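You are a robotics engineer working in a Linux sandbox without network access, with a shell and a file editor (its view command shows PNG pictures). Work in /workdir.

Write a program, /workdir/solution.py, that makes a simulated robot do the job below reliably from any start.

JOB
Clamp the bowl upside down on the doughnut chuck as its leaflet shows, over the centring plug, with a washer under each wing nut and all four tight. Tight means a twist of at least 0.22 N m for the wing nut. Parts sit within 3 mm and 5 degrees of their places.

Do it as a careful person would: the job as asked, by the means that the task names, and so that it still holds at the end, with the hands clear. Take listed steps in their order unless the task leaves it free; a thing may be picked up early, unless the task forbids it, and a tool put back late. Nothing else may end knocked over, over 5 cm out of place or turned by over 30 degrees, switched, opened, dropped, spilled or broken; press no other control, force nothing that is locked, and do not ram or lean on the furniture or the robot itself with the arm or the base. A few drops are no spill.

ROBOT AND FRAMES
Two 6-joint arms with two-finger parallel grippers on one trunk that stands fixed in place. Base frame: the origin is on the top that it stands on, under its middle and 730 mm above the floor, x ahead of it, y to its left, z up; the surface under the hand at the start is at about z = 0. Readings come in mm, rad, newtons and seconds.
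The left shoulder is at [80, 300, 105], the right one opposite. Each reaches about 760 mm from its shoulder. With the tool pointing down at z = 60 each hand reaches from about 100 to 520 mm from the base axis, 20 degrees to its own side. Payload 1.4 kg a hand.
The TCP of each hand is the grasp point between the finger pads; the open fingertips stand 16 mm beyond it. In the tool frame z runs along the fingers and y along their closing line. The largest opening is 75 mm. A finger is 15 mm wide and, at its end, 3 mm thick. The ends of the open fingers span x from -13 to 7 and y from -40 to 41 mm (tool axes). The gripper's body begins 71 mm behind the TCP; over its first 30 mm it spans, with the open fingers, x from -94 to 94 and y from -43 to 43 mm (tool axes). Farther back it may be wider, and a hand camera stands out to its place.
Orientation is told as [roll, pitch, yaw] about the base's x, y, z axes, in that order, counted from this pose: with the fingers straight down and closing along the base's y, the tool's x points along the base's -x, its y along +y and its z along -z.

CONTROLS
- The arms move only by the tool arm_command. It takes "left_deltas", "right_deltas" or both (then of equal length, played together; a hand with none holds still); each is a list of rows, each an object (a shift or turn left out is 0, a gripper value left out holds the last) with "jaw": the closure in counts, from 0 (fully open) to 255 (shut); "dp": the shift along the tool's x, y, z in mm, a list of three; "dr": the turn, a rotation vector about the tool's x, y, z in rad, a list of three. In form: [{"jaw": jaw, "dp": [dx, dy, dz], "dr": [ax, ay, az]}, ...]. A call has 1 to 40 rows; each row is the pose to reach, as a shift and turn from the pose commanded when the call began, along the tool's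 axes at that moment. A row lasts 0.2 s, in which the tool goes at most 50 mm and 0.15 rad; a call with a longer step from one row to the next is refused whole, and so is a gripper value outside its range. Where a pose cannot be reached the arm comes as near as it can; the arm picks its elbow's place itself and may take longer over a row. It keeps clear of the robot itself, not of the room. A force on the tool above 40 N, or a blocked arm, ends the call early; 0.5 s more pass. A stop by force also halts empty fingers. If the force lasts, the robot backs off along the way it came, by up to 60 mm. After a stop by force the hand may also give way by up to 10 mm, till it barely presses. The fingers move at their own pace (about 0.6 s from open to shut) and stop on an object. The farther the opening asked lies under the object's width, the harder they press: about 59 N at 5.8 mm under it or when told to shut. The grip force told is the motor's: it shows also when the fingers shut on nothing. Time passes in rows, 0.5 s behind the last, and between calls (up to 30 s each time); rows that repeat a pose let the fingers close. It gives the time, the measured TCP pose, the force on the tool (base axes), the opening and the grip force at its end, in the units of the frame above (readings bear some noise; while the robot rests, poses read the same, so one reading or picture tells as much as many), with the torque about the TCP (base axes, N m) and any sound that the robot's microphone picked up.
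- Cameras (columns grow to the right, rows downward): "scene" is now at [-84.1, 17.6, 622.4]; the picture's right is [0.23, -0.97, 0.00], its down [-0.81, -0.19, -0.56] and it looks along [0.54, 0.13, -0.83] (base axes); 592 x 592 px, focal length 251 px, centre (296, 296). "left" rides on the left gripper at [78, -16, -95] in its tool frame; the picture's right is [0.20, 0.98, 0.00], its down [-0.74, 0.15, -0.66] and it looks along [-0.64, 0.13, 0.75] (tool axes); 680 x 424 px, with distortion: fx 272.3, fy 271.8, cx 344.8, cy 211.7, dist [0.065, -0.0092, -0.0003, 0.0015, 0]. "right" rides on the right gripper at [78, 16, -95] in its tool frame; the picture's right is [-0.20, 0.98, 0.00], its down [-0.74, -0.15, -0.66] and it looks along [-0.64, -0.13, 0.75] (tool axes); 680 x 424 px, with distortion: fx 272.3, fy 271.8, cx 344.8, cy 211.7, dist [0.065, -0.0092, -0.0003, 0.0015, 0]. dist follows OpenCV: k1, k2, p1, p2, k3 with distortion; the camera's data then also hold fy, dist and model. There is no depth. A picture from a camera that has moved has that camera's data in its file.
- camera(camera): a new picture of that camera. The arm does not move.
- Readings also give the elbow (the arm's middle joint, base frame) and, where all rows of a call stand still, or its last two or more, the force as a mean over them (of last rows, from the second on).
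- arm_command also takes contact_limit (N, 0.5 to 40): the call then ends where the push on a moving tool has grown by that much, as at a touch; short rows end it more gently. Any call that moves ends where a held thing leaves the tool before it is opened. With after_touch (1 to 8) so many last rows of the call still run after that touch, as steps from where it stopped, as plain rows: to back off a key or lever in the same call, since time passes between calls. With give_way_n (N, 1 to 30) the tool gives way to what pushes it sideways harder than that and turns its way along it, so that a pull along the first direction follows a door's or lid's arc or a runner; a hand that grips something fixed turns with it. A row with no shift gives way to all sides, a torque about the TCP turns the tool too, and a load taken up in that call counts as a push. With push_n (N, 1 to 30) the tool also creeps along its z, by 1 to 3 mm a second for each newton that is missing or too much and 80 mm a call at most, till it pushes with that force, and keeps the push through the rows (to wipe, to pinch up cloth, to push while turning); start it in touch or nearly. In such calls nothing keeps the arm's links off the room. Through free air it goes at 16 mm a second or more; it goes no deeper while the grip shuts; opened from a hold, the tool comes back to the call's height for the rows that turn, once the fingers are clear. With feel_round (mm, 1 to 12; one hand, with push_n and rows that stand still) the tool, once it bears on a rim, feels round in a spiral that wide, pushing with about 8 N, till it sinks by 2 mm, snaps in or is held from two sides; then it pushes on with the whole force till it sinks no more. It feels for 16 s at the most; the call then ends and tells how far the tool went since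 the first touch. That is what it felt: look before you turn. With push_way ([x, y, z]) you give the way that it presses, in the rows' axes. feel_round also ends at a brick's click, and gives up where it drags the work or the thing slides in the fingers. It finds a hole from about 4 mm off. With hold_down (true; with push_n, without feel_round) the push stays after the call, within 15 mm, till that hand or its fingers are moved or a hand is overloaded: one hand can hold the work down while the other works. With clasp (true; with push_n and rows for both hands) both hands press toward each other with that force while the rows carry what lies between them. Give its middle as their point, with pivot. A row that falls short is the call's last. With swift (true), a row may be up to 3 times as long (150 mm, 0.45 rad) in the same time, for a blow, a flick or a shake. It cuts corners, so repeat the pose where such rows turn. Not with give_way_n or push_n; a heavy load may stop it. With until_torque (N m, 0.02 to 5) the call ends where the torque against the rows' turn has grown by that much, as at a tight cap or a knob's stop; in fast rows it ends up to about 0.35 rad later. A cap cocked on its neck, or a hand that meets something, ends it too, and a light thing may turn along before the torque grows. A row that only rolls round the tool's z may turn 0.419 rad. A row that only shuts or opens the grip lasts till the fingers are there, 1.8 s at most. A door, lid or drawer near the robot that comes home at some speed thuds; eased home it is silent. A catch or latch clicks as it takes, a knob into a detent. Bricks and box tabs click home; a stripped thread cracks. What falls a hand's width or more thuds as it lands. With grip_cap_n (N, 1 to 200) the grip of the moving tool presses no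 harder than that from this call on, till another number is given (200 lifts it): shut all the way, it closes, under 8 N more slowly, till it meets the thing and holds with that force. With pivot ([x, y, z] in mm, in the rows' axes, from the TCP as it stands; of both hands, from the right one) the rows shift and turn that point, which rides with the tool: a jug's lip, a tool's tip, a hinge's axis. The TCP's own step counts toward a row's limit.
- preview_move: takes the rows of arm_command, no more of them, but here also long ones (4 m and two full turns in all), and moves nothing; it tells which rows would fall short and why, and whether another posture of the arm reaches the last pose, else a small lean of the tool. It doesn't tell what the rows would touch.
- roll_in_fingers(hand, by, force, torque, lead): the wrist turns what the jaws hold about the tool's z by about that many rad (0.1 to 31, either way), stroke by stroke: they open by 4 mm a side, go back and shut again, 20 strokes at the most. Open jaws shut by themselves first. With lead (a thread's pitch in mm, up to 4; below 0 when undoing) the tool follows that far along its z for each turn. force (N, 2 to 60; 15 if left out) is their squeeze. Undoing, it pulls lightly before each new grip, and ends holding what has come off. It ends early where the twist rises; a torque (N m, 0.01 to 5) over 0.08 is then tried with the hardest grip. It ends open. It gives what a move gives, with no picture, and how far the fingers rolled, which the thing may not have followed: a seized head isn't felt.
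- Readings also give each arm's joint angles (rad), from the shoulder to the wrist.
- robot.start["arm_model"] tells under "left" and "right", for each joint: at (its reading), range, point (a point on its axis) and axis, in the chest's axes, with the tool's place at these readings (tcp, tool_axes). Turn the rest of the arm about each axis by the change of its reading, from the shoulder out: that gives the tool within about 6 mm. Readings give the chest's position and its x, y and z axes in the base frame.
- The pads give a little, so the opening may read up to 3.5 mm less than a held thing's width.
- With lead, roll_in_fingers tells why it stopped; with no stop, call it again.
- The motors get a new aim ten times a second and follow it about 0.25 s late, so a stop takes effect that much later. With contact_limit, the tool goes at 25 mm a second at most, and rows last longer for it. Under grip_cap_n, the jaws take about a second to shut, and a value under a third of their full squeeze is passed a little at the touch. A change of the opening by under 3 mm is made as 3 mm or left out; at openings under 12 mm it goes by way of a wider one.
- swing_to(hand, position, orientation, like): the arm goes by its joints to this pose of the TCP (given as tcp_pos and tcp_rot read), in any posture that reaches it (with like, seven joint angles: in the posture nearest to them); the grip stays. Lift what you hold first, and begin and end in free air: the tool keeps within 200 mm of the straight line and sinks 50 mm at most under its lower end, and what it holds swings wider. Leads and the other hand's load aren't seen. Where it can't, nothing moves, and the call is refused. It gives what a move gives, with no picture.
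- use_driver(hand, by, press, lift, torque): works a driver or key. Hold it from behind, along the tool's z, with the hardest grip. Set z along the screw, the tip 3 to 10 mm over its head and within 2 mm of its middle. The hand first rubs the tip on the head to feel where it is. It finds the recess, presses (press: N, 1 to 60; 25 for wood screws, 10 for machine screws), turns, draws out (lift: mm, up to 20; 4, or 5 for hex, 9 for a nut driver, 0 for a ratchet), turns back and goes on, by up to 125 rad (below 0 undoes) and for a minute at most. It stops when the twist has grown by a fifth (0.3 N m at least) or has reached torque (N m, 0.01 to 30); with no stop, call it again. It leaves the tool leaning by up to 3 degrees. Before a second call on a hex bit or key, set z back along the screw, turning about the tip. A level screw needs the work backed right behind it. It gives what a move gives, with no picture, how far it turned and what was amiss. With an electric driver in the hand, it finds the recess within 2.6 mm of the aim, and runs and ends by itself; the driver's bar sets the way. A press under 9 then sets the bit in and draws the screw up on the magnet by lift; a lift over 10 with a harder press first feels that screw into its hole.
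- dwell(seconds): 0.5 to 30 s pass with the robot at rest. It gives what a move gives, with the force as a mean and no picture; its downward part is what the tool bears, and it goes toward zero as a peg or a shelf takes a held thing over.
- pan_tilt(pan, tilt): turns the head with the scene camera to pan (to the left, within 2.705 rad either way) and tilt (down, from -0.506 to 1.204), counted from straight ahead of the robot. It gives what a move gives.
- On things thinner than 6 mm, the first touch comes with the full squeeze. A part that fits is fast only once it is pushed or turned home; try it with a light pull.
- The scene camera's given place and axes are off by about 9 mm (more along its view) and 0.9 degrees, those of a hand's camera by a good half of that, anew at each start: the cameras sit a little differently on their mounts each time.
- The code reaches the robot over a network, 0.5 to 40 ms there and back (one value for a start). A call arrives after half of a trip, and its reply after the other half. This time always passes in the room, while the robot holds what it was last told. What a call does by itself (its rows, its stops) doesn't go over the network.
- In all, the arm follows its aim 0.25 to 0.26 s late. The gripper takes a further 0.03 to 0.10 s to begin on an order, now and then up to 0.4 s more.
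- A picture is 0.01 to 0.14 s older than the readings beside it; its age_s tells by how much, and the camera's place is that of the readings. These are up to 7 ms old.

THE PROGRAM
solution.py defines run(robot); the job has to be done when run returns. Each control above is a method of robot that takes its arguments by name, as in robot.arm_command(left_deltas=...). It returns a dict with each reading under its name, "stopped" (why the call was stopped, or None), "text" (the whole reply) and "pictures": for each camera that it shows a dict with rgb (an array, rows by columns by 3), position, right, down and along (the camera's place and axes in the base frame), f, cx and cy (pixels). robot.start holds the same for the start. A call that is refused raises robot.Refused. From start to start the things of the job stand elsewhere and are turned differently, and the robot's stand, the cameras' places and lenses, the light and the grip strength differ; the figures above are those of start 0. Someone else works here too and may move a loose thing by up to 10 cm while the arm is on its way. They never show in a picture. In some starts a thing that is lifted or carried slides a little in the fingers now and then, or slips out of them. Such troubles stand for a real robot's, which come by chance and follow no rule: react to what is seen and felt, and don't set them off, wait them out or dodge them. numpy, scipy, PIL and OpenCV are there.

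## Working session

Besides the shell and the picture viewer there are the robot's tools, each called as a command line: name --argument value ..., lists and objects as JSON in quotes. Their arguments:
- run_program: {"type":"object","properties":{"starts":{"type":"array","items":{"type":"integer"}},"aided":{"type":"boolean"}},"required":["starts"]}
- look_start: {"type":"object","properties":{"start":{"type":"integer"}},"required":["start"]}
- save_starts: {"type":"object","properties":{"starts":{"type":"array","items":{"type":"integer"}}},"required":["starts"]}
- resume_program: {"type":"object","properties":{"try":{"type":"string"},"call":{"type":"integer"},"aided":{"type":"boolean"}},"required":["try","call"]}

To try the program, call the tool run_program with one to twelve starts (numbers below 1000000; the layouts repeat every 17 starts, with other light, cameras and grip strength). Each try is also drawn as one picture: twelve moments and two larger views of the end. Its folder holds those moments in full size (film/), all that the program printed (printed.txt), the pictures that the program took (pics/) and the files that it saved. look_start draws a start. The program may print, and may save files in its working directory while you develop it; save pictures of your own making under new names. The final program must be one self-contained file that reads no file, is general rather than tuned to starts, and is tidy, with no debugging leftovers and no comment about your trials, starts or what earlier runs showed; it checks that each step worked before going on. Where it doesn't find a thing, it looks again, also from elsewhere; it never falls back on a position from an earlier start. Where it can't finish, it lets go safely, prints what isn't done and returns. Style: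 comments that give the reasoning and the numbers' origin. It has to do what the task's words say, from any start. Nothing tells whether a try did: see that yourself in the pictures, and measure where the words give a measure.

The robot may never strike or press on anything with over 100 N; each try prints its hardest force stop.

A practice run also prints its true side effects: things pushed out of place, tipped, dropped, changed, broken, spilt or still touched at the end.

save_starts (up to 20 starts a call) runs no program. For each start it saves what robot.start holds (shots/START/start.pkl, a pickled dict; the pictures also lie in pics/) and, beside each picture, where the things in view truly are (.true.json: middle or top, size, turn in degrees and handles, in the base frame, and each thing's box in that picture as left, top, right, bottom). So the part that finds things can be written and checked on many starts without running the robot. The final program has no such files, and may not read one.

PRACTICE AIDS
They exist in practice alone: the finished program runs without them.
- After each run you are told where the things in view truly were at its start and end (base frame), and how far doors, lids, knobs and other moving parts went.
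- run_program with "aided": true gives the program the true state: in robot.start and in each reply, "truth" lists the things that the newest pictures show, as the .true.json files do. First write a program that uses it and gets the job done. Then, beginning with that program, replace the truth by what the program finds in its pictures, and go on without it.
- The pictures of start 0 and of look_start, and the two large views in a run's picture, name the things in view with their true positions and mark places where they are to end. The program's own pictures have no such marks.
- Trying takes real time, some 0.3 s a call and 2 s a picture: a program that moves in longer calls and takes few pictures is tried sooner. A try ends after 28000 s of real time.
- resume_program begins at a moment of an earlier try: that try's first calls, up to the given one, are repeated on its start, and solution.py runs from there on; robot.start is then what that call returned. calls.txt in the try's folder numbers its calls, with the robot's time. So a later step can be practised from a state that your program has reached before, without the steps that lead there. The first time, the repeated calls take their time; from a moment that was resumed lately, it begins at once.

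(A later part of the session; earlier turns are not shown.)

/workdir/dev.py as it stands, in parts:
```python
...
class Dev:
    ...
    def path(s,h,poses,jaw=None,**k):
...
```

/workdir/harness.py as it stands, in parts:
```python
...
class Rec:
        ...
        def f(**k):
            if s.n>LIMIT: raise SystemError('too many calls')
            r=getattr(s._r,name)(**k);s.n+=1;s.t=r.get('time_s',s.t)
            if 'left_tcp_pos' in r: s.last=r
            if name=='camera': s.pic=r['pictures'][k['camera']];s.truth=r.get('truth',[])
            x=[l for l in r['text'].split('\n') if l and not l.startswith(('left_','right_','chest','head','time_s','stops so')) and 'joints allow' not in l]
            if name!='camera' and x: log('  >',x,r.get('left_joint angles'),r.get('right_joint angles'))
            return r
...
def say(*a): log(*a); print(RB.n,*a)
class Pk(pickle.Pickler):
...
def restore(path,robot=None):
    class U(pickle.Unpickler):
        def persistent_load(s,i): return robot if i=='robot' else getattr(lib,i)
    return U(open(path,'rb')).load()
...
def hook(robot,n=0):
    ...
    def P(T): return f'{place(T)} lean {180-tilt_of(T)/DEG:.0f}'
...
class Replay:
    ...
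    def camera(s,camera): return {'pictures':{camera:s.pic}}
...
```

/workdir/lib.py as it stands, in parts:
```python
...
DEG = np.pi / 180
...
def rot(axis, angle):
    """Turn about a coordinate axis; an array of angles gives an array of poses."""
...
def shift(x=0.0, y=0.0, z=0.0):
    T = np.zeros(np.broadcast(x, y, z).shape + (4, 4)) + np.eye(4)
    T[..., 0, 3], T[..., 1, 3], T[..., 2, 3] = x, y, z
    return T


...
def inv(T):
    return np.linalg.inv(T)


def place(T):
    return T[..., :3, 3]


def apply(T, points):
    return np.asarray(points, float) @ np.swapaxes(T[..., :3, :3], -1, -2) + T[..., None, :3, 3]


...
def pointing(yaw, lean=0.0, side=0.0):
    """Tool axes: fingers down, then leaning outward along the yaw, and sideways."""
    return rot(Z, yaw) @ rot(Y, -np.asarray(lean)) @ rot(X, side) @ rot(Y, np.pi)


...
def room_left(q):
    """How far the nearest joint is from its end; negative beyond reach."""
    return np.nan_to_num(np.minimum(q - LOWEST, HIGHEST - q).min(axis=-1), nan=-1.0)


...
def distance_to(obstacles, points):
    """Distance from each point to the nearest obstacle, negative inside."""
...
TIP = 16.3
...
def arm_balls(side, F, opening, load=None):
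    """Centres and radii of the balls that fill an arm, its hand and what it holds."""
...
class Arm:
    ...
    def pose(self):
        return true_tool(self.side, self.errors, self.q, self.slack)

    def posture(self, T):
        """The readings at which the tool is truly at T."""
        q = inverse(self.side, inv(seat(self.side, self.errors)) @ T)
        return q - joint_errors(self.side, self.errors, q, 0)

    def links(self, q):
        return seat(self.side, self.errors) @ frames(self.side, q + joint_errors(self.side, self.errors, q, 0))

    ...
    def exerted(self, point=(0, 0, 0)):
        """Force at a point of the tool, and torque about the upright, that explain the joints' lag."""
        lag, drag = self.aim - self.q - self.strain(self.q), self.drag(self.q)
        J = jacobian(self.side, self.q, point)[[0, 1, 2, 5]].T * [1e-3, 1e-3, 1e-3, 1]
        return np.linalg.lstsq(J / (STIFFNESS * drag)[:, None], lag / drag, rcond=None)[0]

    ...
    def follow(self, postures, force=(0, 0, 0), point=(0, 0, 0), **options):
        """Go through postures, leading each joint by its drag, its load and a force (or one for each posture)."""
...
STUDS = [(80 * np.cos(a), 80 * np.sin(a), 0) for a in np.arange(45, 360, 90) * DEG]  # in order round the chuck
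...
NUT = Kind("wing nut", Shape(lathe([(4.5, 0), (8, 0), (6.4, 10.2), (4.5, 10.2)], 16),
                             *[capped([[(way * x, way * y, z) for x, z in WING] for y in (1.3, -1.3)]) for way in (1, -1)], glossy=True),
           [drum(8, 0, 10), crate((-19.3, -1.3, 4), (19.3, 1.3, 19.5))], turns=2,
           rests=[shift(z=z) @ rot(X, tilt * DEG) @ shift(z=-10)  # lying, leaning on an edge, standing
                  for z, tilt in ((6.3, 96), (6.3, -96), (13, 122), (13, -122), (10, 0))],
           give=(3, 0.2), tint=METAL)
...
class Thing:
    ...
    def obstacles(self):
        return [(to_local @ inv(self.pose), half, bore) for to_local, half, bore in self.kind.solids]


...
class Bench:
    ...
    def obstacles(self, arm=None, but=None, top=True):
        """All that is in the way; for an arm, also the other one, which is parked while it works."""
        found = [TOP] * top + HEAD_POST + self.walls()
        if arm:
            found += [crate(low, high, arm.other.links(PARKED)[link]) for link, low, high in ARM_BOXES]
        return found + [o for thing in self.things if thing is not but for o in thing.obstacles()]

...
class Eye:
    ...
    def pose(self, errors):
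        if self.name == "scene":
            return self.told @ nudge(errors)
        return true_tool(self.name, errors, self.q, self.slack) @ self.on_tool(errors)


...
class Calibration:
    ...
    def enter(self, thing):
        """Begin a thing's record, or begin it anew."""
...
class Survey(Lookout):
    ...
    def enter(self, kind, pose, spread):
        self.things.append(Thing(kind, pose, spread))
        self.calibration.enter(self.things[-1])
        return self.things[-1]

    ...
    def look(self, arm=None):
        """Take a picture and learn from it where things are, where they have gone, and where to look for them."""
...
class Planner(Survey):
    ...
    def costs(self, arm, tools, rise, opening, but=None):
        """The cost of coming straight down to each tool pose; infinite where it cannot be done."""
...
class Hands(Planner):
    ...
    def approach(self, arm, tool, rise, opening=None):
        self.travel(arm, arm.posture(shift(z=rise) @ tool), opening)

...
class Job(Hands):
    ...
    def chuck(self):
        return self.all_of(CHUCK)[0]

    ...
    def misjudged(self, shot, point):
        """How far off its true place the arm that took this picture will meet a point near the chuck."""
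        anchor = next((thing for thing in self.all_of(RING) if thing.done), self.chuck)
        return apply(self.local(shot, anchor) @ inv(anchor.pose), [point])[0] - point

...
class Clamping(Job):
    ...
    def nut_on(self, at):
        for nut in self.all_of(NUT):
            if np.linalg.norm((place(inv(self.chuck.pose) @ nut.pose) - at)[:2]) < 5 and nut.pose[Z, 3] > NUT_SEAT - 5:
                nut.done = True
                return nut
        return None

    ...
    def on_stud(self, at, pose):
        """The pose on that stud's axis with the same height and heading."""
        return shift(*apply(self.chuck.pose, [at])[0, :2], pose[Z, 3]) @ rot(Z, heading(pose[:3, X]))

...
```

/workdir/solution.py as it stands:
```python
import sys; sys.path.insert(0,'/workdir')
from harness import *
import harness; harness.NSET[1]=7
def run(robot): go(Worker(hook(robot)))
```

```bash
cd /workdir && awk '$1>=380' runs/063_start49/log.txt | grep -E "spin|SETBACK|MARK|look .*wing|lose|reach|stroke" | cut -c1-200 | head -90; tail -3 runs/063_start49/calls.txt | cut -c1-200
```

```text
392 look left chuck 0.48 bowl 0.48 ring 0.66 wing  0.39 | miss washe washe washe
392 spin 0 12 None left lean 40 z 101.0 -> 96.2 98.1 yaw 15 9 seen 1 (108.0, 10.0)
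394 look left chuck 0.54 bowl 0.49 ring 0.71 washe 0.50 wing  0.40 | miss washe washe washe
411 look left chuck 0.50 bowl 0.50 ring 0.69 washe 0.43 | miss washe washe washe wing 
411 spin 0 7 None left lean 40 z 98.1 -> 95.9 95.9 yaw 15 15 seen 0 (105.0, -166.0)
411 close look wing nut [580.28 110.96  95.87]
413 look left leafl 0.51 ring 0.66 washe 0.85 washe 0.79 wing  0.61 | miss washe
415 look left chuck 0.53 leafl 0.44 bowl 0.49 ring 0.72 washe 0.65 | miss washe washe wing 
426 look left chuck 0.47 leafl 0.43 bowl 0.48 ring 0.69 washe 0.57 washe 0.61 wing  0.42 | miss washe washe
426 spin 0 4 None left lean 40 z 96.1 -> 94.6 93.7 yaw 15 22 seen 1 (103.0, -158.0)
426 MARK next 11 after fitting wing nut 1 robot 936s cpu 13s
428 look left peg b 0.43 wing  0.66 | miss washe washe
436 look left wing  0.60 | miss washe washe
441 look left wing  0.63 wing  0.57 | miss washe washe
441 close look wing nut [287.55 158.54   0.06]
443 look left peg b 0.54 wing  0.58 wing  0.61 | miss washe washe
445 look left chuck 0.45 leafl 0.47 ring 0.68 wing  0.40 | miss washe washe
456 look left ring 0.72 bowl 0.50 washe 0.46 washe 0.57 wing  0.41 | miss washe washe
473 look left ring 0.59 bowl 0.63 washe 0.55 wing  0.45 | miss washe washe
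475 look left ring 0.70 bowl 0.49 washe 0.48 wing  0.36 | miss washe washe
500 look left ring 0.69 bowl 0.48 washe 0.61 wing  0.44 | miss washe washe
500 spin 1 11 None left lean 51 z 100.9 -> 95.3 101.8 yaw 0 -0 seen 1 (111.0, -1.0)
502 look left ring 0.76 bowl 0.50 washe 0.58 washe 0.43 wing  0.41 wing  0.39 | miss washe
529 look left ring 0.70 bowl 0.46 washe 0.51 | miss washe washe wing 
529 spin 1 12 None left lean 51 z 101.8 -> 95.5 95.5 yaw 0 0 seen 0 (111.0, 162.0)
529 close look wing nut [579.82  -1.63  95.54]
531 look left ring 0.84 bowl 0.57 washe 0.76 washe 0.75 washe 0.78 wing  0.54 | miss
533 look left ring 0.73 bowl 0.50 washe 0.54 washe 0.44 wing  0.44 | miss washe wing 
550 look left ring 0.69 bowl 0.46 washe 0.68 | miss washe washe wing 
550 spin 1 7 None left lean 51 z 98.0 -> 94.1 94.1 yaw 0 0 seen 0 (110.0, 0.0)
550 close look wing nut [579.78  -1.72  94.09]
552 look left ring 0.82 bowl 0.58 washe 0.84 washe 0.77 washe 0.80 wing  0.59 | miss
554 look left ring 0.72 bowl 0.48 washe 0.47 washe 0.45 wing  0.43 wing  0.38 | miss washe
563 look left ring 0.70 bowl 0.46 washe 0.65 | miss washe washe wing 
563 spin 1 3 None left lean 51 z 95.7 -> 93.7 93.7 yaw 0 0 seen 0 (110.0, 170.0)
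563 close look wing nut [579.76  -1.64  93.75]
565 look left ring 0.84 bowl 0.65 leafl 0.48 washe 0.82 washe 0.76 washe 0.80 wing  0.50 | miss
565 MARK next 12 after fitting wing nut 2 robot 1258s cpu 19s
567 look left peg b 0.62 wing  0.59 | miss
583 look left chuck 0.44 peg b 0.63 wing  0.55 | miss
583 close look wing nut [324.   108.99   7.4 ]
585 look left chuck 0.46 ring 0.62 washe 0.48 wing  0.81 | miss wing 
588 look right peg b 0.66 wing  0.83 | miss wing 
595 look right ring 0.62 bowl 0.60 leafl 0.57 washe 0.70 | miss wing 
607 look right bowl 0.60 leafl 0.60 washe 0.71 | miss wing 
607 SETBACK the wing nut has slid too far in the fingers
609 look right peg b 0.73 | miss wing 
614 look right peg b 0.75 wing  0.46 | miss wing 
614 close look wing nut [ 252.75 -176.07    7.24]
616 look right wing  0.72 wing  0.64 | miss wing 
618 look right peg b 0.65 wing  0.54 | miss wing 
624 look right ring 0.75 leafl 0.57 | miss wing 
624 SETBACK the wing nut has slid too far in the fingers
626 look right peg b 0.72 | miss wing 
631 look right peg b 0.73 wing  0.44 | miss wing 
631 close look wing nut [ 250.36 -178.63    7.21]
633 look right wing  0.75 wing  0.68 | miss wing 
635 look right peg b 0.61 wing  0.56 | miss wing 
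642 look right ring 0.62 leafl 0.50 | miss wing 
642 SETBACK the wing nut has slid too far in the fingers
644 look right peg b 0.72 | miss wing 
649 look right peg b 0.73 wing  0.44 | miss wing 
649 close look wing nut [ 250.8  -177.06    7.2 ]
651 look right chuck 0.66 wing  0.77 wing  0.68 | miss wing 
653 look right peg b 0.59 wing  0.57 | miss wing 
659 look right ring 0.71 leafl 0.56 | miss wing 
659 SETBACK the wing nut has slid too far in the fingers
661 look right peg b 0.72 | miss wing 
666 look right peg b 0.72 wing  0.46 | miss wing 
666 close look wing nut [ 250.76 -178.36    7.2 ]
668 look right chuck 0.49 ring 0.62 bowl 0.64 wing  0.76 wing  0.66 | miss wing 
670 look right peg b 0.58 wing  0.58 | miss wing 
676 look right ring 0.59 leafl 0.47 | miss wing 
676 SETBACK the wing nut has slid too far in the fingers
678 look right peg b 0.71 | miss wing 
683 look right peg b 0.72 wing  0.77 | miss wing 
683 close look wing nut [ 249.99 -178.78    7.32]
685 look right chuck 0.60 ring 0.62 bowl 0.56 peg b 0.60 wing  0.72 wing  0.86 | miss wing 
687 look right peg b 0.69 wing  0.79 | miss wing 
693 look right peg b 0.76 | miss wing 
698 look right peg b 0.77 wing  0.75 | miss wing 
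698 close look wing nut [182.85 125.23   7.48]
700 look right peg b 0.78 wing  0.88 | miss wing 
702 look right peg b 0.74 wing  0.83 | miss wing 
709 look right ring 0.55 bowl 0.63 leafl 0.60 washe 0.42 washe 0.74 | miss wing 
725 look right ring 0.78 bowl 0.51 leafl 0.49 | miss wing 
741 look right ring 0.72 bowl 0.61 leafl 0.56 washe 0.79 | miss wing 
758 look right bowl 0.47 leafl 0.54 washe 0.72 wing  0.50 | miss wing 
760 look right ring 0.52 leafl 0.48 wing  0.53 | miss wing 
787 look right | miss wing 
1261 2884.0 s arm_command
1262 2884.7 s arm_command
1263 2884.7 s camera
```

```bash
cd /workdir && cat src/c_space.py | sed -n 1,133p; sed -n 1,60p src/f_bench.py
```

```text
# ---------------------------------------------------------------- room to move

def crate(low, high, T=np.eye(4), bore=None):
    """An obstacle: the box between two corners in the frame T or, given a bore, the upright tube in that box."""
    low, high = np.array(low, float), np.array(high, float)
    return inv(T @ shift(*(low + high) / 2)), (high - low) / 2, bore


def drum(radius, bottom, top, T=np.eye(4), bore=0.0):
    return crate((-radius, -radius, bottom), (radius, radius, top), T, bore)


def distance_to(obstacles, points):
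    """Distance from each point to the nearest obstacle, negative inside."""
    nearest = np.full(points.shape[:-1], 1e3, np.float32)
    points = np.moveaxis(points, -1, 0).astype(np.float32)
    for to_local, half, bore in obstacles:
        x, y, z = np.tensordot(to_local[:3, :3].astype(np.float32), points, 1)
        x, y, z = x + float(to_local[0, 3]), y + float(to_local[1, 3]), z + float(to_local[2, 3])
        if bore is None:
            out = [np.abs(x) - float(half[0]), np.abs(y) - float(half[1])]
        else:
            radius = np.sqrt(x * x + y * y)
            out = [np.maximum(radius - float(half[0]), (bore or -1e3) - radius)]
        out.append(np.abs(z) - float(half[2]))
        inside = np.minimum(np.maximum.reduce(out), 0)
        np.minimum(nearest, np.sqrt(sum(np.maximum(o, 0) ** 2 for o in out)) + inside, out=nearest)
    return nearest


def beads(start, end, radius):
    """Overlapping balls [x, y, z, radius] along a line."""
    count = int(np.linalg.norm(np.subtract(end, start)) / max(1.2 * radius, 3.5)) + 2
    return np.c_[np.linspace(start, end, count), np.full(count, radius)]


# The hand as the cameras show it, in the tool's frame. A finger is a wedge: its straight edge
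# faces the camera, its sloping edge runs back to the gripper's body, and it thickens on the way.
TIP = 16.3
FINGER_EDGE = 5.0
FINGER_SLOPE = [(-62, -94), (-46, -88), (-41, -66), (-31, -51), (-13, -33), (TIP, -5)]
FINGER_THICKNESS = [(-55, 26), (-51, 21), (0, 6), (TIP, 3)]
CAMERA_PLACE = {"left": (78, -16, -95), "right": (78, 16, -95)}


def finger_balls():
    rows = []
    for z in (TIP - 1.6, 11, 6, 0, -8, -18, -30, -43, -56):
        r = np.interp(z, *np.transpose(FINGER_THICKNESS)) / 2
        rows.append(beads((FINGER_EDGE - r, r, z), (np.interp(z, *np.transpose(FINGER_SLOPE)) + r, r, z), r))
    return np.vstack(rows)


FINGER_BALLS = finger_balls()
LINK_BALLS = {1: beads((0, 0, 140), (0, 0, 264), 48), 2: beads((-60, 0, 20), (-60, 0, 245), 42),
              3: np.vstack([beads((0, 0, 37), (0, 0, 74), 42), beads((-60, 0, 30), (-75, 0, 74), 36), [(-40, 0, 74, 36)]])}


@functools.cache
def hand_balls(side):
    """With the fingers shut; their balls come first."""
    camera = np.add(CAMERA_PLACE[side], (6, 0, -7))
    body = [beads((x, -33, -74), (x, 33, -74), 15) for x in (-80, -56, -32, -8)]
    return np.vstack([FINGER_BALLS, FINGER_BALLS * [1, -1, 1, 1], *body, beads((-44, 0, -105), (-44, 0, -140), 33),
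                      beads((0, 0, -110), camera, 13), [[*camera, 20]]])


def arm_balls(side, F, opening, load=None):
    """Centres and radii of the balls that fill an arm, its hand and what it holds."""
    tool = hand_balls(side) if load is None else np.vstack([hand_balls(side), load])
    groups = {**LINK_BALLS, 6: tool}
    centres = [apply(F[..., link, :, :], balls[:, :3]) for link, balls in groups.items()]
    apart = np.multiply.outer(opening, np.repeat([0.5, -0.5], len(FINGER_BALLS)))
    centres[-1][..., :apart.shape[-1], :] += apart[..., None] * F[..., 6, None, :3, Y]
    return np.concatenate(centres, axis=-2), np.concatenate([balls[:, 3] for balls in groups.values()])


PARKED = np.array([0, -0.6, 1.3, 1.3, 0, 0])  # upright over its own foot, an idle arm hides least and blocks nothing
# The controller keeps a coarse hand off both arms' base plates and upper arms. These balls ride with a
# finger; they and the measures below were fitted to where preview_move falls short, and hold within 5 mm.
GUARDS = np.array([(1, 1, 4, 8), (-29, -8, -34, 26), (1, 9, -36, 11), (-6, 14, -66, 16), (-65, -9, -70, 39)], float)


def own_clearance(side, q, opening):
    F = frames(side, q)
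    balls = np.vstack([GUARDS, GUARDS * [1, -1, 1, 1], (-46, 0, -131, 32), (81, 1.1 * CAMERA_PLACE[side][Y], -113, 17)])
    apart = np.multiply.outer(opening, np.repeat([0.5, -0.5, 0], [len(GUARDS), len(GUARDS), 2]))
    centres = apply(F[..., 6, :, :], balls[:, :3]) + apart[..., None] * F[..., 6, None, :3, Y]
    # With the wrist over the first joint's axis, the controller could swing that joint either way.
    room = (inv(F[..., 0, :, :]) @ F[..., 4, :, :])[..., X, 3] - 35
    for name, shoulder in SHOULDER.items():
        link = F[..., 1, :, :] if name == side else frames(name, PARKED)[1]
        plate, upper = centres - place(shoulder) - (2, 0, -63), apply(inv(link), centres)
        plate[..., Y] -= np.clip(plate[..., Y], -71, 71)
        upper[..., Z] -= np.clip(upper[..., Z], 0, UPPER_ARM)
        nearest = np.minimum(np.linalg.norm(plate, axis=-1) - 42, np.linalg.norm(upper, axis=-1) - 48)
        room = np.minimum(room, (nearest - balls[:, 3]).min(axis=-1))
    return room


def connect(start, goal, free, rng):
    """Corners of a way through joint space: direct if it is free, else by two random trees."""
    def reach(a, b):
        way = np.linspace(a, b, int(np.abs(b - a).max() / 0.04) + 2)
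        ok = free(way)
        return way[-1] if ok.all() else way[max(np.argmin(ok) - 2, 0)]

    def linked(a, b):
        return np.allclose(reach(a, b), b)

    if linked(start, goal):
        return [start, goal]
    trees = [[[start]], [[goal]]]
    for attempt in range(400):
        # Drawing the upper arm back lifts the hand, so the samples lean that way.
        target = start + rng.random() * (goal - start) + rng.normal(0, 0.15 + attempt / 300, 6) - [0, 0.25, 0.1, 0, 0, 0]
        target = np.clip(target, LOWEST + 0.1, HIGHEST - 0.1)
        ends = []
        for tree in (trees if attempt % 2 else trees[::-1]):
            branch = min(tree, key=lambda b: np.linalg.norm(b[-1] - target))
            ends.append(reach(branch[-1], target))
            tree.append(branch + [ends[-1]])
            target = ends[-1]
        if np.allclose(*ends):
            corners, way = trees[0][-1] + trees[1][-1][-2::-1], [start]
            at = 0
            while at < len(corners) - 1:
                at = next((k for k in range(len(corners) - 1, at + 1, -1) if linked(corners[at], corners[k])), at + 1)
                way.append(corners[at])
            return way
    raise Setback("no free way for the arm")


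# ---------------------------------------------------------------- the bench and the ways over it

TOP = crate((-2000, -2000, -100), (2000, 2000, 0))
FLOORS = {BOARD: 7.0, CHUCK: CHUCK_TOP, RING: RING_THICKNESS}  # level tops that something may fall on
HEAD_POST = [drum(55, 0, 75), crate((-160, -45, 0), (32, 45, 720))]
# An arm as boxes on its links: foot, upper arm, forearm, then motor, body, fingers and camera of the hand.
ARM_BOXES = [(0, (-45, -45, -105), (55, 45, 35)), (1, (-45, -45, 0), (45, 45, 310)), (2, (-100, -40, -40), (0, 40, 290)), (6, (-78, -36, -260), (-10, 36, -86)),
             (6, (-96, -62, -86), (8, 62, -48)), (6, (-60, -48, -48), (6, 48, 17)), (6, (0, -32, -122), (102, 32, -78))]


class Thing:
    """A thing for as long as nothing moves it: its pose as fitted, and what was expected of that."""

    def __init__(self, kind, pose, spread):
        self.kind, self.pose, self.guess, self.spread = kind, pose, pose, np.array(spread, float)
        self.sights = []   # the directions from which a hand's camera has seen it
        self.misses = 0    # pictures in a row that should have shown it and did not
        self.done = False  # it is where the job wants it

    @property
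    def middle(self):
        return apply(self.pose, [self.kind.shape.middle])[0]

    def obstacles(self):
        return [(to_local @ inv(self.pose), half, bore) for to_local, half, bore in self.kind.solids]


def parked(arm):
    return np.abs(arm.q - PARKED).max() < 0.15


def balls_of(kind, hold):
    """Balls in the tool's frame that fill a held thing."""
    radius = 3.0 if kind.small else 6.0
    cells = np.unique(np.round(kind.shape.corners / radius / 1.5), axis=0, return_index=True)[1]
    corners = kind.shape.corners[cells]
    inward = np.clip(kind.shape.middle - corners, -radius, radius)
    return np.c_[apply(hold, corners + inward * [0.5, 0.5, 1]), np.full(len(corners), radius)]


class Bench:
    """Where things are thought to be, and moves that keep clear of them."""

    def __init__(self, robot):
        self.arms = {side: Arm(robot, side) for side in SHOULDER}
        self.arms["left"].other, self.arms["right"].other = self.arms["right"], self.arms["left"]
        self.things = []
        self.rng = np.random.default_rng(0)

    def all_of(self, kind):
        return [thing for thing in self.things if thing.kind is kind]

    def number(self, arm):
        return list(self.arms).index(arm.side)

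    def walls(self):
        """The leaflet leans on the wall with one corner, and the chuck is fixed square to that wall."""
        if not (self.all_of(LEAFLET) and self.all_of(CHUCK)):
```

```bash
cd /workdir && cat t55.py; sed -n 60,141p src/f_bench.py; grep -n "def pointing" -A8 src/a_base.py
```

```text
from harness import *
j=restore('runs/063_start49/st/mark565.pkl'); C=j.chuck.pose
print([(t.kind.name,t.middle.round()) for t in j.things if t.done])
leans=np.arange(30,86,4)
for k in (1,2,3):
  p=apply(C,[STUDS[k]])[0]; print('stud',k,p.round())
  for arm in j.arms.values():
    H=np.arange(-90,91,5)*DEG
    T=shift(p[0],p[1],101)@rot(Z,H)[:,None]@shift(z=WING_TIP)@pinch(leans,11)
    c=j.costs(arm,T,8,40,j.nut_on(STUDS[k])); q=arm.posture(T); ok=room_left(q)>.04
    if np.isfinite(c).any():
      print(arm.side,'heading -90..90')
      for i,l in enumerate(leans): print(f'{l:3d}',''.join('#' if np.isfinite(c[h,i]) else 'o' if ok[h,i] else '.' for h in range(len(H))))
        if not (self.all_of(LEAFLET) and self.all_of(CHUCK)):
            return []
        leaflet, chuck = (level(self.all_of(kind)[0].pose) for kind in (LEAFLET, CHUCK))
        askew = np.clip(wrap(heading(chuck[:3, X]) - heading(leaflet[:3, X]), np.pi / 2), -0.25, 0.25)
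        return [crate((-2000, 96 + 210 * abs(np.sin(askew)), 0), (2000, 1000, 2000), leaflet @ rot(Z, askew))]

    def floor_under(self, point):
        """The height of what a loose thing there would rest on."""
        tops = [0.0]
        for thing in self.things:
            top = thing.pose[Z, 3] + FLOORS.get(thing.kind, np.inf)
            if top < point[Z] + 4 and distance_to(thing.obstacles()[:1], np.array([[*point[:2], top - 1]]))[0] < 0:
                tops.append(top)
        return max(tops)

    def obstacles(self, arm=None, but=None, top=True):
        """All that is in the way; for an arm, also the other one, which is parked while it works."""
        found = [TOP] * top + HEAD_POST + self.walls()
        if arm:
            found += [crate(low, high, arm.other.links(PARKED)[link]) for link, low, high in ARM_BOXES]
        return found + [o for thing in self.things if thing is not but for o in thing.obstacles()]

    def clearance(self, arm, q, opening, obstacles, load=None):
        centres, radii = arm_balls(arm.side, arm.links(q), opening, load)
        # The arm knows where its own foot is, so a third of the margin will do there.
        return np.minimum((distance_to(obstacles, centres) - radii).min(axis=-1), 3 * own_clearance(arm.side, q, opening))

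    def travel(self, arm, goal, opening=None, margin=22.0):
        """Go to a posture by a free way. The other arm is parked first."""
        if np.isnan(goal).any():
            raise Setback(f"out of the {arm.side} arm's reach")
        if goal is not PARKED:
            self.park(arm.other)
        if opening is not None and own_clearance(arm.side, np.array([arm.q, goal]), OPEN).min() < 15:
            # Beside its own foot the hand has to be slim, so the fingers close before it goes and open after.
            arm.open(min(opening, arm.opening))
            self.travel(arm, goal, margin=margin)
            return arm.open(opening)
        obstacles = self.obstacles(arm)
        load = None if arm.held is None else balls_of(arm.held, arm.hold)
        width = max(arm.width, opening or 0)
        ends = np.array([arm.q, goal])
        room = self.clearance(arm, ends, width, obstacles, load)

        def free(way):
            # An end may lie closer to something than the margin; the way then has to gain room from it.
            from_ends = np.linalg.norm(way[:, None] - ends, axis=2)
            needed = np.minimum(margin, (room - 1 + 40 * from_ends).min(axis=1))
            return self.clearance(arm, way, width, obstacles, load) > needed

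        # Loose things may have been moved, so a long way leads over them: with the upper arm drawn back.
        corners = [arm.q, goal]
        tips = place(forward(arm.side, ends))
        if np.linalg.norm(tips[0] - tips[1]) > 90:
            high = np.clip(ends + np.outer(np.clip(170 - tips[:, Z], 0, 130) / 400, [0, -1, 0, 1, 0, 0]),
                           LOWEST + 0.06, HIGHEST - 0.06)
            corners[1:1] = high[free(high)]
        way = [arm.q] + [q for a, b in zip(corners, corners[1:]) for q in connect(a, b, free, self.rng)[1:]]
        arm.follow(way[1:], opening=opening, pace=1.0 if arm.held is None else 0.6)
        # Near the stretched arm the controller settles on other joint angles, so it is the hand that is checked.
        if (np.abs(gap(*forward(arm.side, np.array([arm.q, goal])))) > np.repeat([20, 0.08], 3)).any():
            arm.rest()
            raise Setback(f"the {arm.side} arm has not arrived")

    def park(self, arm):
        if not parked(arm):
            self.travel(arm, PARKED, margin=30)

    def viewpoints(self, arm, target, distance, margin):
        """Postures from which the hand's camera has a free view of a point, with their lines of sight."""
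        n, rng = 3000, self.rng
        # The fingers fill the picture's lower half, so the point has to show in the upper one.
        u, v = rng.uniform(-0.65, 0.65, n), rng.uniform(0.25, 0.5, n)
        ray = rot(Z, rng.uniform(-np.pi, np.pi, n)) @ rot(X, np.pi - rng.uniform(0, 60, n) * DEG)
        camera = (shift(*target) @ ray @ shift(z=-rng.uniform(*distance, n)) @ rot(Z, rng.uniform(-np.pi, np.pi, n))
                  @ rot(X, -v) @ rot(Y, -u))
        q = arm.posture(camera @ inv(arm.mount))
        good = np.flatnonzero((room_left(q) > 0.08) & (q[:, 1] > -0.9) & (q[:, 2] < 2.6))[:300]
        q, eye, sight, obstacles = q[good], place(camera[good]), ray[good, :3, Z], self.obstacles(arm)
        line = np.linspace(eye, target - 65 * sight, 15)
        good = (self.clearance(arm, q, OPEN, obstacles) > margin) & (distance_to(obstacles, line).min(axis=0) > 0)
        return q[good], sight[good]
119:def pointing(yaw, lean=0.0, side=0.0):
120-    """Tool axes: fingers down, then leaning outward along the yaw, and sideways."""
121-    return rot(Z, yaw) @ rot(Y, -np.asarray(lean)) @ rot(X, side) @ rot(Y, np.pi)
122-
123-
124-# ---------------------------------------------------------------- kinematics
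125-
126-# Link offsets, joint axes and ranges as robot.start["arm_model"] gives them, with all six
127-# angles counted the same way on both arms.
```

```bash
cd /workdir && cat > t56.py <<'EOF'
from harness import *
j=restore('runs/063_start49/st/0758.pkl'); C=j.chuck.pose
# add nuts on all studs for the worst case
for at in STUDS:
    if j.nut_on(at) is None: j.enter(NUT,C@shift(at[0],at[1],94)@rot(Z,.7),(1,1,1,.1,.1,.1))
def poke(lean,roll):
    T=pointing(0,lean*DEG)@rot(Z,roll*DEG)
    pts=apply(T,[(x,y,TIP) for x in np.linspace(-7.4,5.3,14) for y in (-3,3)])
    low=pts[:,2].min(); pts=pts[pts[:,2]<low+10.6]
    return shift(-pts[:,0].max(),-(pts[:,1].max()+pts[:,1].min())/2,9-low)@T
if __name__=='__main__':
  keys=shift(*np.transpose([(-10,-24,0),(-10,55,0),(-21,17,0),(22,10,0),(15,-20,0)]))
  for k in (1,2,3):
    p=apply(C,[STUDS[k]])[0]; print('stud',k,p.round())
    for arm in j.arms.values():
      H=np.arange(-90,91,7.5)*DEG; rows={}
      for roll in (0,45,60,75,90):
        for l in (46,50,54,58,62,66,70,74):
          T=(shift(p[0],p[1],94)@rot(Z,H))[:,None]@keys@poke(l,roll)
          c=j.costs(arm,T,17,0,j.nut_on(STUDS[k])); c4=c[:,:4].max(1); c5=c.max(1)
          rows.setdefault(l,[]).append(''.join('#' if np.isfinite(b) else '+' if np.isfinite(a) else '.' for a,b in zip(c4,c5)))
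      if any('#' in s or '+' in s for r in rows.values() for s in r):
        print(arm.side,'heading -90..90; roll 0 45 60 75 90')
        for l,r in rows.items(): print(l,' '.join(r))
EOF
python3 t56.py
```

```text
stud 1 [580.  -2.  -0.]
left heading -90..90; roll 0 45 60 75 90
46 ......#####+............. ....#######+............. ...########+............. ...#########............. .....#######+............
50 .....########............ ....########+............ ...#########+............ ...#########+............ .....########............
54 ....##########........... ......#######............ ..+..########............ ...##########............ .....########+...........
58 ...###########+.......... ......#######+........... ..+...#######+........... .....#########........... ......########...........
62 ...############.......... ......########........... .......#######........... ......########........... ......########...........
66 ...############.......... .......########.......... .......#######+.......... .......########.......... ......#########..........
70 ....############......... .......########.......... .......########.......... .......########.......... .......########..........
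74 ....############......... .......########.......... ........#######.......... ........#######.......... .......########..........
right heading -90..90; roll 0 45 60 75 90
46 ..............#####+..... ............#######+..... ...........########+..... ...........#########..... .............#######+....
50 .............#######+.... ...........#########+.... ..........##########+.... ...........#########+.... .............########....
54 ............#########+... ..........###########.... ..........###########.... ...........##########.... .............########+...
58 ...........###########+.. ..........###########+... ..........###########+... ...........###########... .............#########...
62 ...........############.. ..........############... .........#############... ..........############... ............##########...
66 ..........#############.. .........#############+.. .........#############+.. ..........############+.. ............###########..
70 ..........##############. .........##############.. .........##############.. ..........#############.. ...........############..
74 .........###############. .........##############.. ........###############.. .........##############.. ...........############..
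stud 2 [693.  -3.  -0.]
right heading -90..90; roll 0 45 60 75 90
46 ......................... ......................... ......................... ......................... .........................
50 ......................... ......................... ......................... ......................... .........................
54 ......................... ......................... ......................... ......................... .........................
58 ......................... ......................... ......................... ......................... .........................
62 ......................... ......................... .............#........... ................#........ .........................
66 ......................... ......................... ................+........ .................+....... .................#.......
70 .................#+...... ......................... ......................... .................#+...... ..................+......
74 .................##+..... ......................... ......................... ......................... ...................+.....
stud 3 [693. 110.  -0.]
left heading -90..90; roll 0 45 60 75 90
46 ......................... ......................... ......................... ......................... .........................
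50 ......................... ......................... ......................... .......####.............. .......####+.............
54 ......................... ........###.............. .........##+............. .........###............. .......#####+............
58 ........#................ .........###+............ .........####............ ..........##............. .........................
62 .......#+................ .........###+............ ..........##.+........... ......................... .........................
66 ......##+................ ..........#.+............ ......................... ......................... .........................
70 ......##+................ ......................... ......................... ......................... .........................
74 .......#+................ ......................... ......................... ......................... .........................
```

```bash
cd /workdir && cat > t57.py <<'EOF'
from t56 import *
k=int(sys.argv[1]); nut=j.nut_on(STUDS[k])
if len(sys.argv)>2: j.things=[t for t in j.things if t.kind is not NUT or t is nut]
p=apply(C,[STUDS[k]])[0]; print('stud',k,p.round())
for name,key in (('along end',(12,16,0)),('across end',(-10,55,0)),('across start',(-10,-24,0))):
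  for arm in j.arms.values():
    H=np.arange(-75,76,7.5)*DEG; rows={}
    for roll in (-60,0,45,60,75,90,105):
      for l in (54,58,62,66,70,74,78):
        T=(shift(p[0],p[1],94)@rot(Z,H))@shift(*key)@poke(l,roll)
        c=j.costs(arm,T,17,0,nut); q=arm.posture(T); s=''
        for h in range(len(H)):
            if np.isfinite(c[h]): s+='#'
            elif not room_left(q[h])>.04: s+='.'
            else:
                ce,r=arm_balls(arm.side,arm.links(q[h]),0); d=distance_to(j.obstacles(arm,nut),ce+3.5*UP)-1.35*r; i=d.argmin(); n=len(r)
                s+='r' if d[i]>0 else 'c' if i>=n-8 else 'm' if r[i]==33 else 'b' if r[i]==15 else 'a' if r[i]>33 else 'f'
        rows.setdefault(l,[]).append(s)
    print(name,arm.side,'heading -75..75; roll -60 0 45 60 75 90 105')
    for l,r in rows.items(): print(l,' '.join(r))
EOF
python3 t57.py 2
```

```text
stud 2 [693.  -3.  -0.]
along end left heading -75..75; roll -60 0 45 60 75 90 105
54 ..................... ..................... ..................... ..................... ..................... ....r#rr............. .....bbbb............
58 .......r###r......... ..................... ..................... .....rr.............. ...r####............. ...#bbbbb............ .....fbbbb...........
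62 ......######r........ .......c............. ....ccccc............ ...cccccc............ ..r#c###cc........... ..bbbbbbbb........... .....fbbbb...........
66 .....ccc####b........ .....cccccc.......... ...ccccccc........... ..cccccccc........... ..bbcbbbcc........... ..bbbbbbbbb.......... .....bbbbbb..........
70 ....rcccbbb#bb....... ....cccccccc......... ..ccccccccc.......... .bccccccccc.......... .bbbbbbbccb.......... .bbbbbbbbbb.......... ....bbbbbmbb.........
74 ....bccbbbb#bb....... ...cccccccccc........ .cccccccccc.......... .bccccccccc.......... .bbbbbbbcccc......... .bbbbbbbmmbb......... ....bbbbmmbb.........
78 ...bcbcbbbbbbbb...... ..ccccccccccc........ .ccccccccccc......... bbbccccccccc......... bbbbbbbccccc......... bbbbbbbbmmbb......... ...bbbbbmmbb.........
along end right heading -75..75; roll -60 0 45 60 75 90 105
54 ..................... ..................... ..................... ..................... ..................... ...........rrr....... ............###......
58 ..............r##r... ..................... ..................... ............rr....... ..........r###r...... ..........bb###r..... ............b###.....
62 .............bb####.. ..................... ...........r##c...... ..........#####r..... .........bbb####..... .........bbbb###r.... ............bb###....
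66 ............bbb#####. ............ccc##.... ..........ccccccc.... .........cb####cc.... ........bbbb#####.... ........bbbbb####.... ...........bbb###r...
70 ...........#bbbb####r ...........cccc###... .........cccccccc.... ........ccc####ccr... ........bbbb#####r... ........bbbbbbbb##... ...........bbbbb##...
74 ...........#bbbbb#### ..........ccccc####.. ........ccccccccc#... ........ccccccccc#... .......bbbbbbbbb##... .......bmmbbbbbbb#... ..........bbbbbbb#r..
78 ..........bbbbbbbb### .........cccccc#####. ........ccccccccc#r.. .......bccccccccc#r.. .......bbbbbbbbbc#r.. .......bmmbbbbbbb##.. ..........bbbbbbbbf..
across end left heading -75..75; roll -60 0 45 60 75 90 105
54 .......######r....... ..................... .......rr............ ......r##r........... .....#####........... ....#######.......... ......##fbbb.........
58 ......########....... .......ccccc......... .....r#cccc.......... ....r#####c.......... ....#######.......... ...r####bbbb......... ......##fbbb.........
62 .....r#########...... .....cccccccc........ ....#ccccccc......... ...r#####cc#......... ...########b......... ...bbbbbbbbb......... .....bbbfbbbb........
66 .....###cc####b...... .....ccccccccr....... ...r#cccccccc........ ...####cccccb........ ..b###bb#bbbb........ ..bbbbbbbbbbb........ .....bbbfbbbb........
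70 ....b##ccc####b...... ....ccccccccc#....... ...##cccccccc........ ..###bbcccccb........ ..bbbbbbbbbbb........ ..bbbbbbbbbbb........ .....bbbbbbbb........
74 ....bbccccc###bb..... ...cccccccccccr...... ..##ccccccccbb....... ..b#bbbcccccbb....... .bbbbbbbbbbbb........ .bbbbbbbbbbbbb....... ....bbbbbbbmbf.......
78 ....bcccccccbbbb..... ...ccccccccccc#...... ..#cccccccccbb....... .bbbbbbbcccbbb....... .bbbbbbbbbcbbb....... .bbbbabbbbmmbb....... ....bbbbbbmmbb.......
across end right heading -75..75; roll -60 0 45 60 75 90 105
54 ..............######r ..................... ..............r...... .............r#r..... ............####r.... ...........######r... ............bb####...
58 .............######## ..............####r.. ............r####r... ...........r#####r... ...........##b####... ..........bbbbb###... ............bbb####..
62 ............###b##### ............c######r. ...........c######r.. ..........r#b#####r.. ..........#bbb####r.. .........bbbbbb####.. ............bbb####..
66 ............##bb##### ...........cc#######. ..........ccb######.. ..........#bbb#####.. .........bbbbbf####.. .........bbbbbb####.. ............bbbf####.
70 ...........c##bbb#### ...........cc######## .........ccbbb######. .........#bbbbf#####. .........bbbbbf#####. ........bbbbbbbf####. ...........bbbbf####.
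74 ...........cc#bbb#### ..........ccc######## .........cccbbf#####. .........#bbbbf#####. ........bbbbbbff####. ........bbbbbbbb####. ...........mbfbfb###.
78 ..........cccbbbbf### ..........cccc####### .........cccbbf###### ........bccbbbfb####r ........bbbbbbfb####r ........bbmmbbbbb###r ..........mmbbbbb####
across start left heading -75..75; roll -60 0 45 60 75 90 105
54 ......###r........... ..................... ...rccc.............. ..###cc.............. .r######............. ...#####............. .....bbb#............
58 ....r######.......... ....cccc............. ..cccccc............. .c###cccr............ .######b#............ ..###bbbb............ .....bbbbb...........
62 ...r#####bbr......... ...cccccc............ .cccccccc............ cccccccc#............ ##c###cbbr........... ..b#bbbbbb........... .....fbbbb...........
66 ...######bbb......... ..ccccccc#........... cccccccccc........... cccccccccc........... #cc#bbcbb#........... ..bffbbbbb........... ....ffbbbbb..........
70 ..bbbbb##bbbb........ .cccccccc##.......... cccccccccc........... cccccccccc........... bcccbbcbbcc.......... .bbffbbbbbb.......... ....bfbbbbb..........
74 ..bbbbb#bbbbb........ .ccccccccc#r......... ccccccccccc.......... ccccccccccc.......... bbcccbccbcc.......... .bbffbbbbbb.......... ....bbmbbbb..........
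78 .cbbbbbbbbbbbb....... cccccccccc##......... ccccccccccc.......... ccccccccccc.......... bccccccbccc.......... mmbbfbbbbbb.......... ...bbbmmbbb..........
across start right heading -75..75; roll -60 0 45 60 75 90 105
54 ............rr#r..... ..................... ..........r#r........ .........####r....... ........######r...... .........######...... ............###r.....
58 ...........######r... ...........rrr....... ........r###ccr...... ........#######...... .......b#######r..... .........#######..... ...........#####.....
62 ..........b#######... .........cc#####..... ........####cc#r..... .......b########..... .......bb#######..... .........b######..... ...........######....
66 .........bbb#######.. .........cc######.... .......ccccccc##..... .......b#####c##r.... .......bb########.... ........bb#######.... ...........######....
70 .........bbbb######r. ........ccc######r... .......ccccccc###.... ......cbc###ccc##.... ......bbbb#######.... ........bbb######.... ...........######r...
74 ........bbbbb#######. .......cccc#######... ......cccccccc###r... ......cbbcccccc##r... ......bbbb###cc##r... .......bbbbb######... ..........bb######...
78 ........bbbbbb######. .......ccccc#######.. ......ccccccccc###... ......cbccccccc###... ......bbbbb##cc###... .......bbbbb######... ..........bbb#####...
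```

```bash
cd /workdir && cat > exp_flick.py <<'EOF'
import sys; sys.path.insert(0,'/workdir')
from harness import *
import harness
def poke(lean,roll):
    T=pointing(0,lean*DEG)@rot(Z,roll*DEG)
    pts=apply(T,[(x,y,TIP) for x in np.linspace(-7.4,5.3,14) for y in (-3,3)])
    low=pts[:,2].min(); pts=pts[pts[:,2]<low+10.6]
    return shift(-pts[:,0].max(),-(pts[:,1].max()+pts[:,1].min())/2,9-low)@T
def truth_nut(rb,p):
    rb.camera(camera='scene')
    c=[u for u in rb.truth if KINDS.get(u['name'],(0,))[0] is NUT and np.linalg.norm((np.array(u['centre'])-p)[:2])<15]
    return c[0] if c else None
def test(j,rb,k,side,h,lean,roll,n=3,F=5.0):
    arm=j.arms[side]; at=STUDS[k]; nut=j.nut_on(at); p=place(j.on_stud(at,nut.pose)); u=truth_nut(rb,p)
    say('TEST',k,side,h,lean,roll,F,'z est',p[2].round(1),u and u['centre'])
    if u: p[2]=u['centre'][2]-10
    foot=shift(*p)@rot(Z,h*DEG); P=poke(lean,roll); w=4*abs(np.sin(roll*DEG)); tips=(0,0,TIP)
    j.approach(arm,foot@shift(-10,-21-w,17)@P,3,0); shot=j.look(arm); m=j.misjudged(shot,p); foot=shift(*m)@foot
    say(' misjudged',m.round(1),[t.kind.name for t in shot.fits])
    def phase(name,rows,pic=True):
        rows=np.array(rows,float); q=arm.posture(foot@shift(*rows[:,:3].T)@P); f=np.c_[rows[:,3:],np.zeros(len(rows))]@foot[:3,:3].T
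        ok=np.isfinite(q).all(1)
        try: arm.follow(q[ok],force=f[ok],point=tips)
        except Setback as e: pass
        d=place(inv(foot)@arm.pose@inv(P)); d=place(inv(foot)@arm.pose@shift(z=TIP))-place(P@shift(z=TIP)); u=truth_nut(rb,p) if pic else None
        say(' ',name,'' if ok.all() else 'NAN',d.round(1),(foot[:3,:3].T@arm.exerted(tips)[:3]).round(1),u and (u['centre'][2],round((u['yaw']-h)%180)))
    for i in range(n):
        phase('down',[(-10,-21-w,17,0,0),(-10,-21-w,4,0,0),(-10,-21-w,0,0,0)],i==0)
        phase('across',[(-10,-12,0,0,.2*F),(-10,-6,0,0,.6*F),(-10,2,0,0,.9*F),(-10,10,0,0,F),(-8,12,0,0,F),(-8,12,0,0,F)])
        phase('along',[(-20,30,0,0,0),(-21,16+w,0,0,0),(-19,16+w,0,0,0),(-8,16+w,0,3,0),(4,16+w,0,3.5,0),(12,13+w,0,3,-1.5)])
        phase('over',[(14,8,0,1.5,-3),(14,2,0,0,-3.5)])
        phase('up',[(13,0,8,0,0),(10,0,17,0,0)],False)
        foot=shift(z=-.6)@foot
def run(robot):
    rb=hook(robot,757); j=restore('/workdir/runs/063_start49/st/0758.pkl',rb); l,r=j.arms.values(); l.other,r.other=r,l
    j.look(r)
    for args in TESTS:
        try: test(j,rb,*args)
        except Setback: pass
TESTS=[(2,'right',22.5,63,75),(2,'right',37.5,63,-60),(2,'right',50,70,0),(1,'left',-30,50.5,0),(1,'left',-30,50.5,60)]
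EOF
cp exp_flick.py solution.py; sed -n '755,759p' runs/063_start49/calls.txt
```

```text
755 1585.7 s arm_command
756 1586.8 s arm_command
757 1588.1 s arm_command
758 1588.2 s camera
759 1591.6 s arm_command
```

resume_program --try "063_start49" --call 757 --aided true

```text
start 49: the program ran to its end; ended at 1718 s after 142 calls; force stops 0; side effects: none; picture: runs/064_start49/film.png
truly, at the start (base frame, mm): centring plug middle [603.0, -106.0, 13.0], turned 6.0 degrees; turned bowl middle [796.0, 123.0, 28.0], turned -153.0 degrees; plywood clamp ring middle [413.0, 339.0, 15.0], turned 2.0 degrees; steel washer middle [100.0, -48.0, 19.0], turned -2.0 degrees; steel washer middle [156.0, -50.0, 19.0], turned -2.0 degrees; steel washer middle [212.0, -52.0, 19.0], turned -2.0 degrees; steel washer middle [268.0, -55.0, 19.0], turned -2.0 degrees; wing nut middle [334.0, -51.0, 6.0], turned 118.0 degrees; wing nut middle [262.0, -131.0, 6.0], turned 136.0 degrees; wing nut middle [393.0, -29.0, 6.0], turned -153.0 degrees; wing nut middle [125.0, 64.0, 6.0], turned 37.0 degrees; ring rest middle [278.0, 259.0, 8.0], turned -7.0 degrees; long peg board middle [185.0, -27.0, 11.0], turned -2.0 degrees; chuck leaflet middle [760.0, 334.0, 133.0], turned 0.0 degrees
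truly, at the end (base frame, mm): turned bowl middle [636.0, 55.0, 76.0], turned -167.0 degrees; plywood clamp ring middle [634.0, 56.0, 86.0], turned 0.0 degrees; steel washer middle [691.0, -1.0, 95.0], turned -106.0 degrees; steel washer middle [578.0, -1.0, 93.0], turned -75.0 degrees; wing nut middle [334.0, -51.0, 6.0], turned 118.0 degrees; wing nut middle [578.0, -2.0, 109.0], turned 82.0 degrees; wing nut middle [692.0, -2.0, 111.0], turned 48.0 degrees; chuck leaflet middle [760.0, 334.0, 133.0], turned 0.0 degrees; long peg board middle [184.0, -27.0, 11.0], turned -2.0 degrees; ring rest middle [277.0, 259.0, 8.0], turned -7.0 degrees
one
829   across  [ -2.8  52.1 -10.5] [ 0.2  0.3 -0.1] (112.0, 31)
831   along  [16.3  7.9  9.1] [ 1.5 -0.7 -0.8] (112.0, 28)
833   over  [15.3 -1.3 -1.5] [-2.2 -3.4  0.7] (112.0, 1)
834   up  [ 8.8  1.5 21.6] [ 2.9 -1.1 -0.5] None
835   down  [ -8.1 -20.2  13.5] [-1.   0.2 -0.9] None
837   across  [ -0.7  52.4 -13.7] [-3.5  1.2  2.3] (112.0, 0)
839   along  [17.5  5.9 13.5] [ 1.5 -0.7 -0.9] (112.0, 0)
841   over  [15.6 -2.7  5.7] [-0.6 -3.7  0.2] (111.0, 178)
842   up  [10.8  3.3 17.9] [ 1.1 -0.8  0.3] None
843 TEST 1 left -30 50.5 0 5.0 z est 94.5 [578.0, -2.0, 110.0]
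846  misjudged [-0.1  0.8 -0.1] ['ring', 'bowl', 'washer']
848   down  [ -9.3 -19.1   0.2] [ 2.1 -0.1 -1.6] (110.0, 17)
850   across  [-10.3  52.4   1.5] [-0.1 -0.2  0.5] (109.0, 120)
852   along  [24.2  3.1 10.4] [-0.5 -0.6  0.2] (109.0, 120)
854   over  [ 20.2 -11.6   6.2] [-0.8 -2.2 -0.6] (109.0, 119)
855   up  [10.   0.2 10.5] [-2.4 -0.2  2.7] None
856   down  [ -9.6 -19.   -4.7] [-0.2 -0.5  0.2] None
858   across  [-10.4  51.2  -0.1] [ 0.2 -0.1  0.2] (109.0, 119)
860   along  [24.9  4.7 10.8] [ 0.3 -0.8 -0.4] (109.0, 119)
862   over  [ 20.  -12.    7.1] [-1.  -2.  -0.5] (109.0, 119)
863   up  [ 9.6  0.  13.3] [-2.7 -0.2  2.8] None
864   down  [ -9.6 -18.   -4.7] [ 0.2 -0.5 -0. ] None
866   across  [-10.   50.2  -1.1] [-0.2  0.   0.5] (109.0, 116)
868   along  [23.9  3.6  8.8] [-1.1 -0.8  0.6] (109.0, 116)
870   over  [ 19.8 -10.6   5.6] [-1.8 -2.3  0.2] (109.0, 116)
871   up  [10.5 -0.2 12.9] [-1.5 -0.2  1.9] None
872 TEST 1 left -30 50.5 60 5.0 z est 94.5 [578.0, -2.0, 109.0]
874  misjudged [-0.5 -0.6 -0.3] ['ring', 'washer']
876   down  [ -8.8 -21.6   0.1] [-0.8 -0.4  0.7] (109.0, 116)
878   across  [-13.2  49.5  -1.3] [-1.2 -0.3  1.1] (109.0, 116)
880   along  [22.8  5.6  8.8] [-2.5 -0.8  1.4] (109.0, 116)
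882   over  [ 19.7 -16.7   6. ] [-3.  -1.9  1.4] (109.0, 114)
883   up  [10.9 -2.1 10.1] [-2.6 -0.2  2. ] None
884   down  [ -7.9 -21.7  -1.8] [-0.5 -0.6  0.7] None
886   across  [-12.6  49.9   2. ] [-0.9 -0.2  0.7] (109.0, 114)
888   along  [23.1  5.2  9.8] [-0.2 -0.7  0. ] (109.0, 114)
890   over  [ 19.6 -15.9   5.9] [-3.1 -2.   1.4] (109.0, 113)
891   up  [10.5 -1.3 10.6] [-3.4 -0.4  2.6] None
892   down  [ -8.9 -22.7  -2.2] [-0.3 -0.5  0.5] None
894   across  [-13.3  49.7  -0.7] [-1.1 -0.3  1. ] (109.0, 113)
896   along  [23.8  4.5 10.1] [ 0.3 -0.4 -0.3] (109.0, 113)
898   over  [ 20.5 -16.4   6.5] [-2.8 -1.7  1. ] (109.0, 112)
899   up  [ 9.8 -2.4 12.3] [-2.4 -0.1  2.1] None
```

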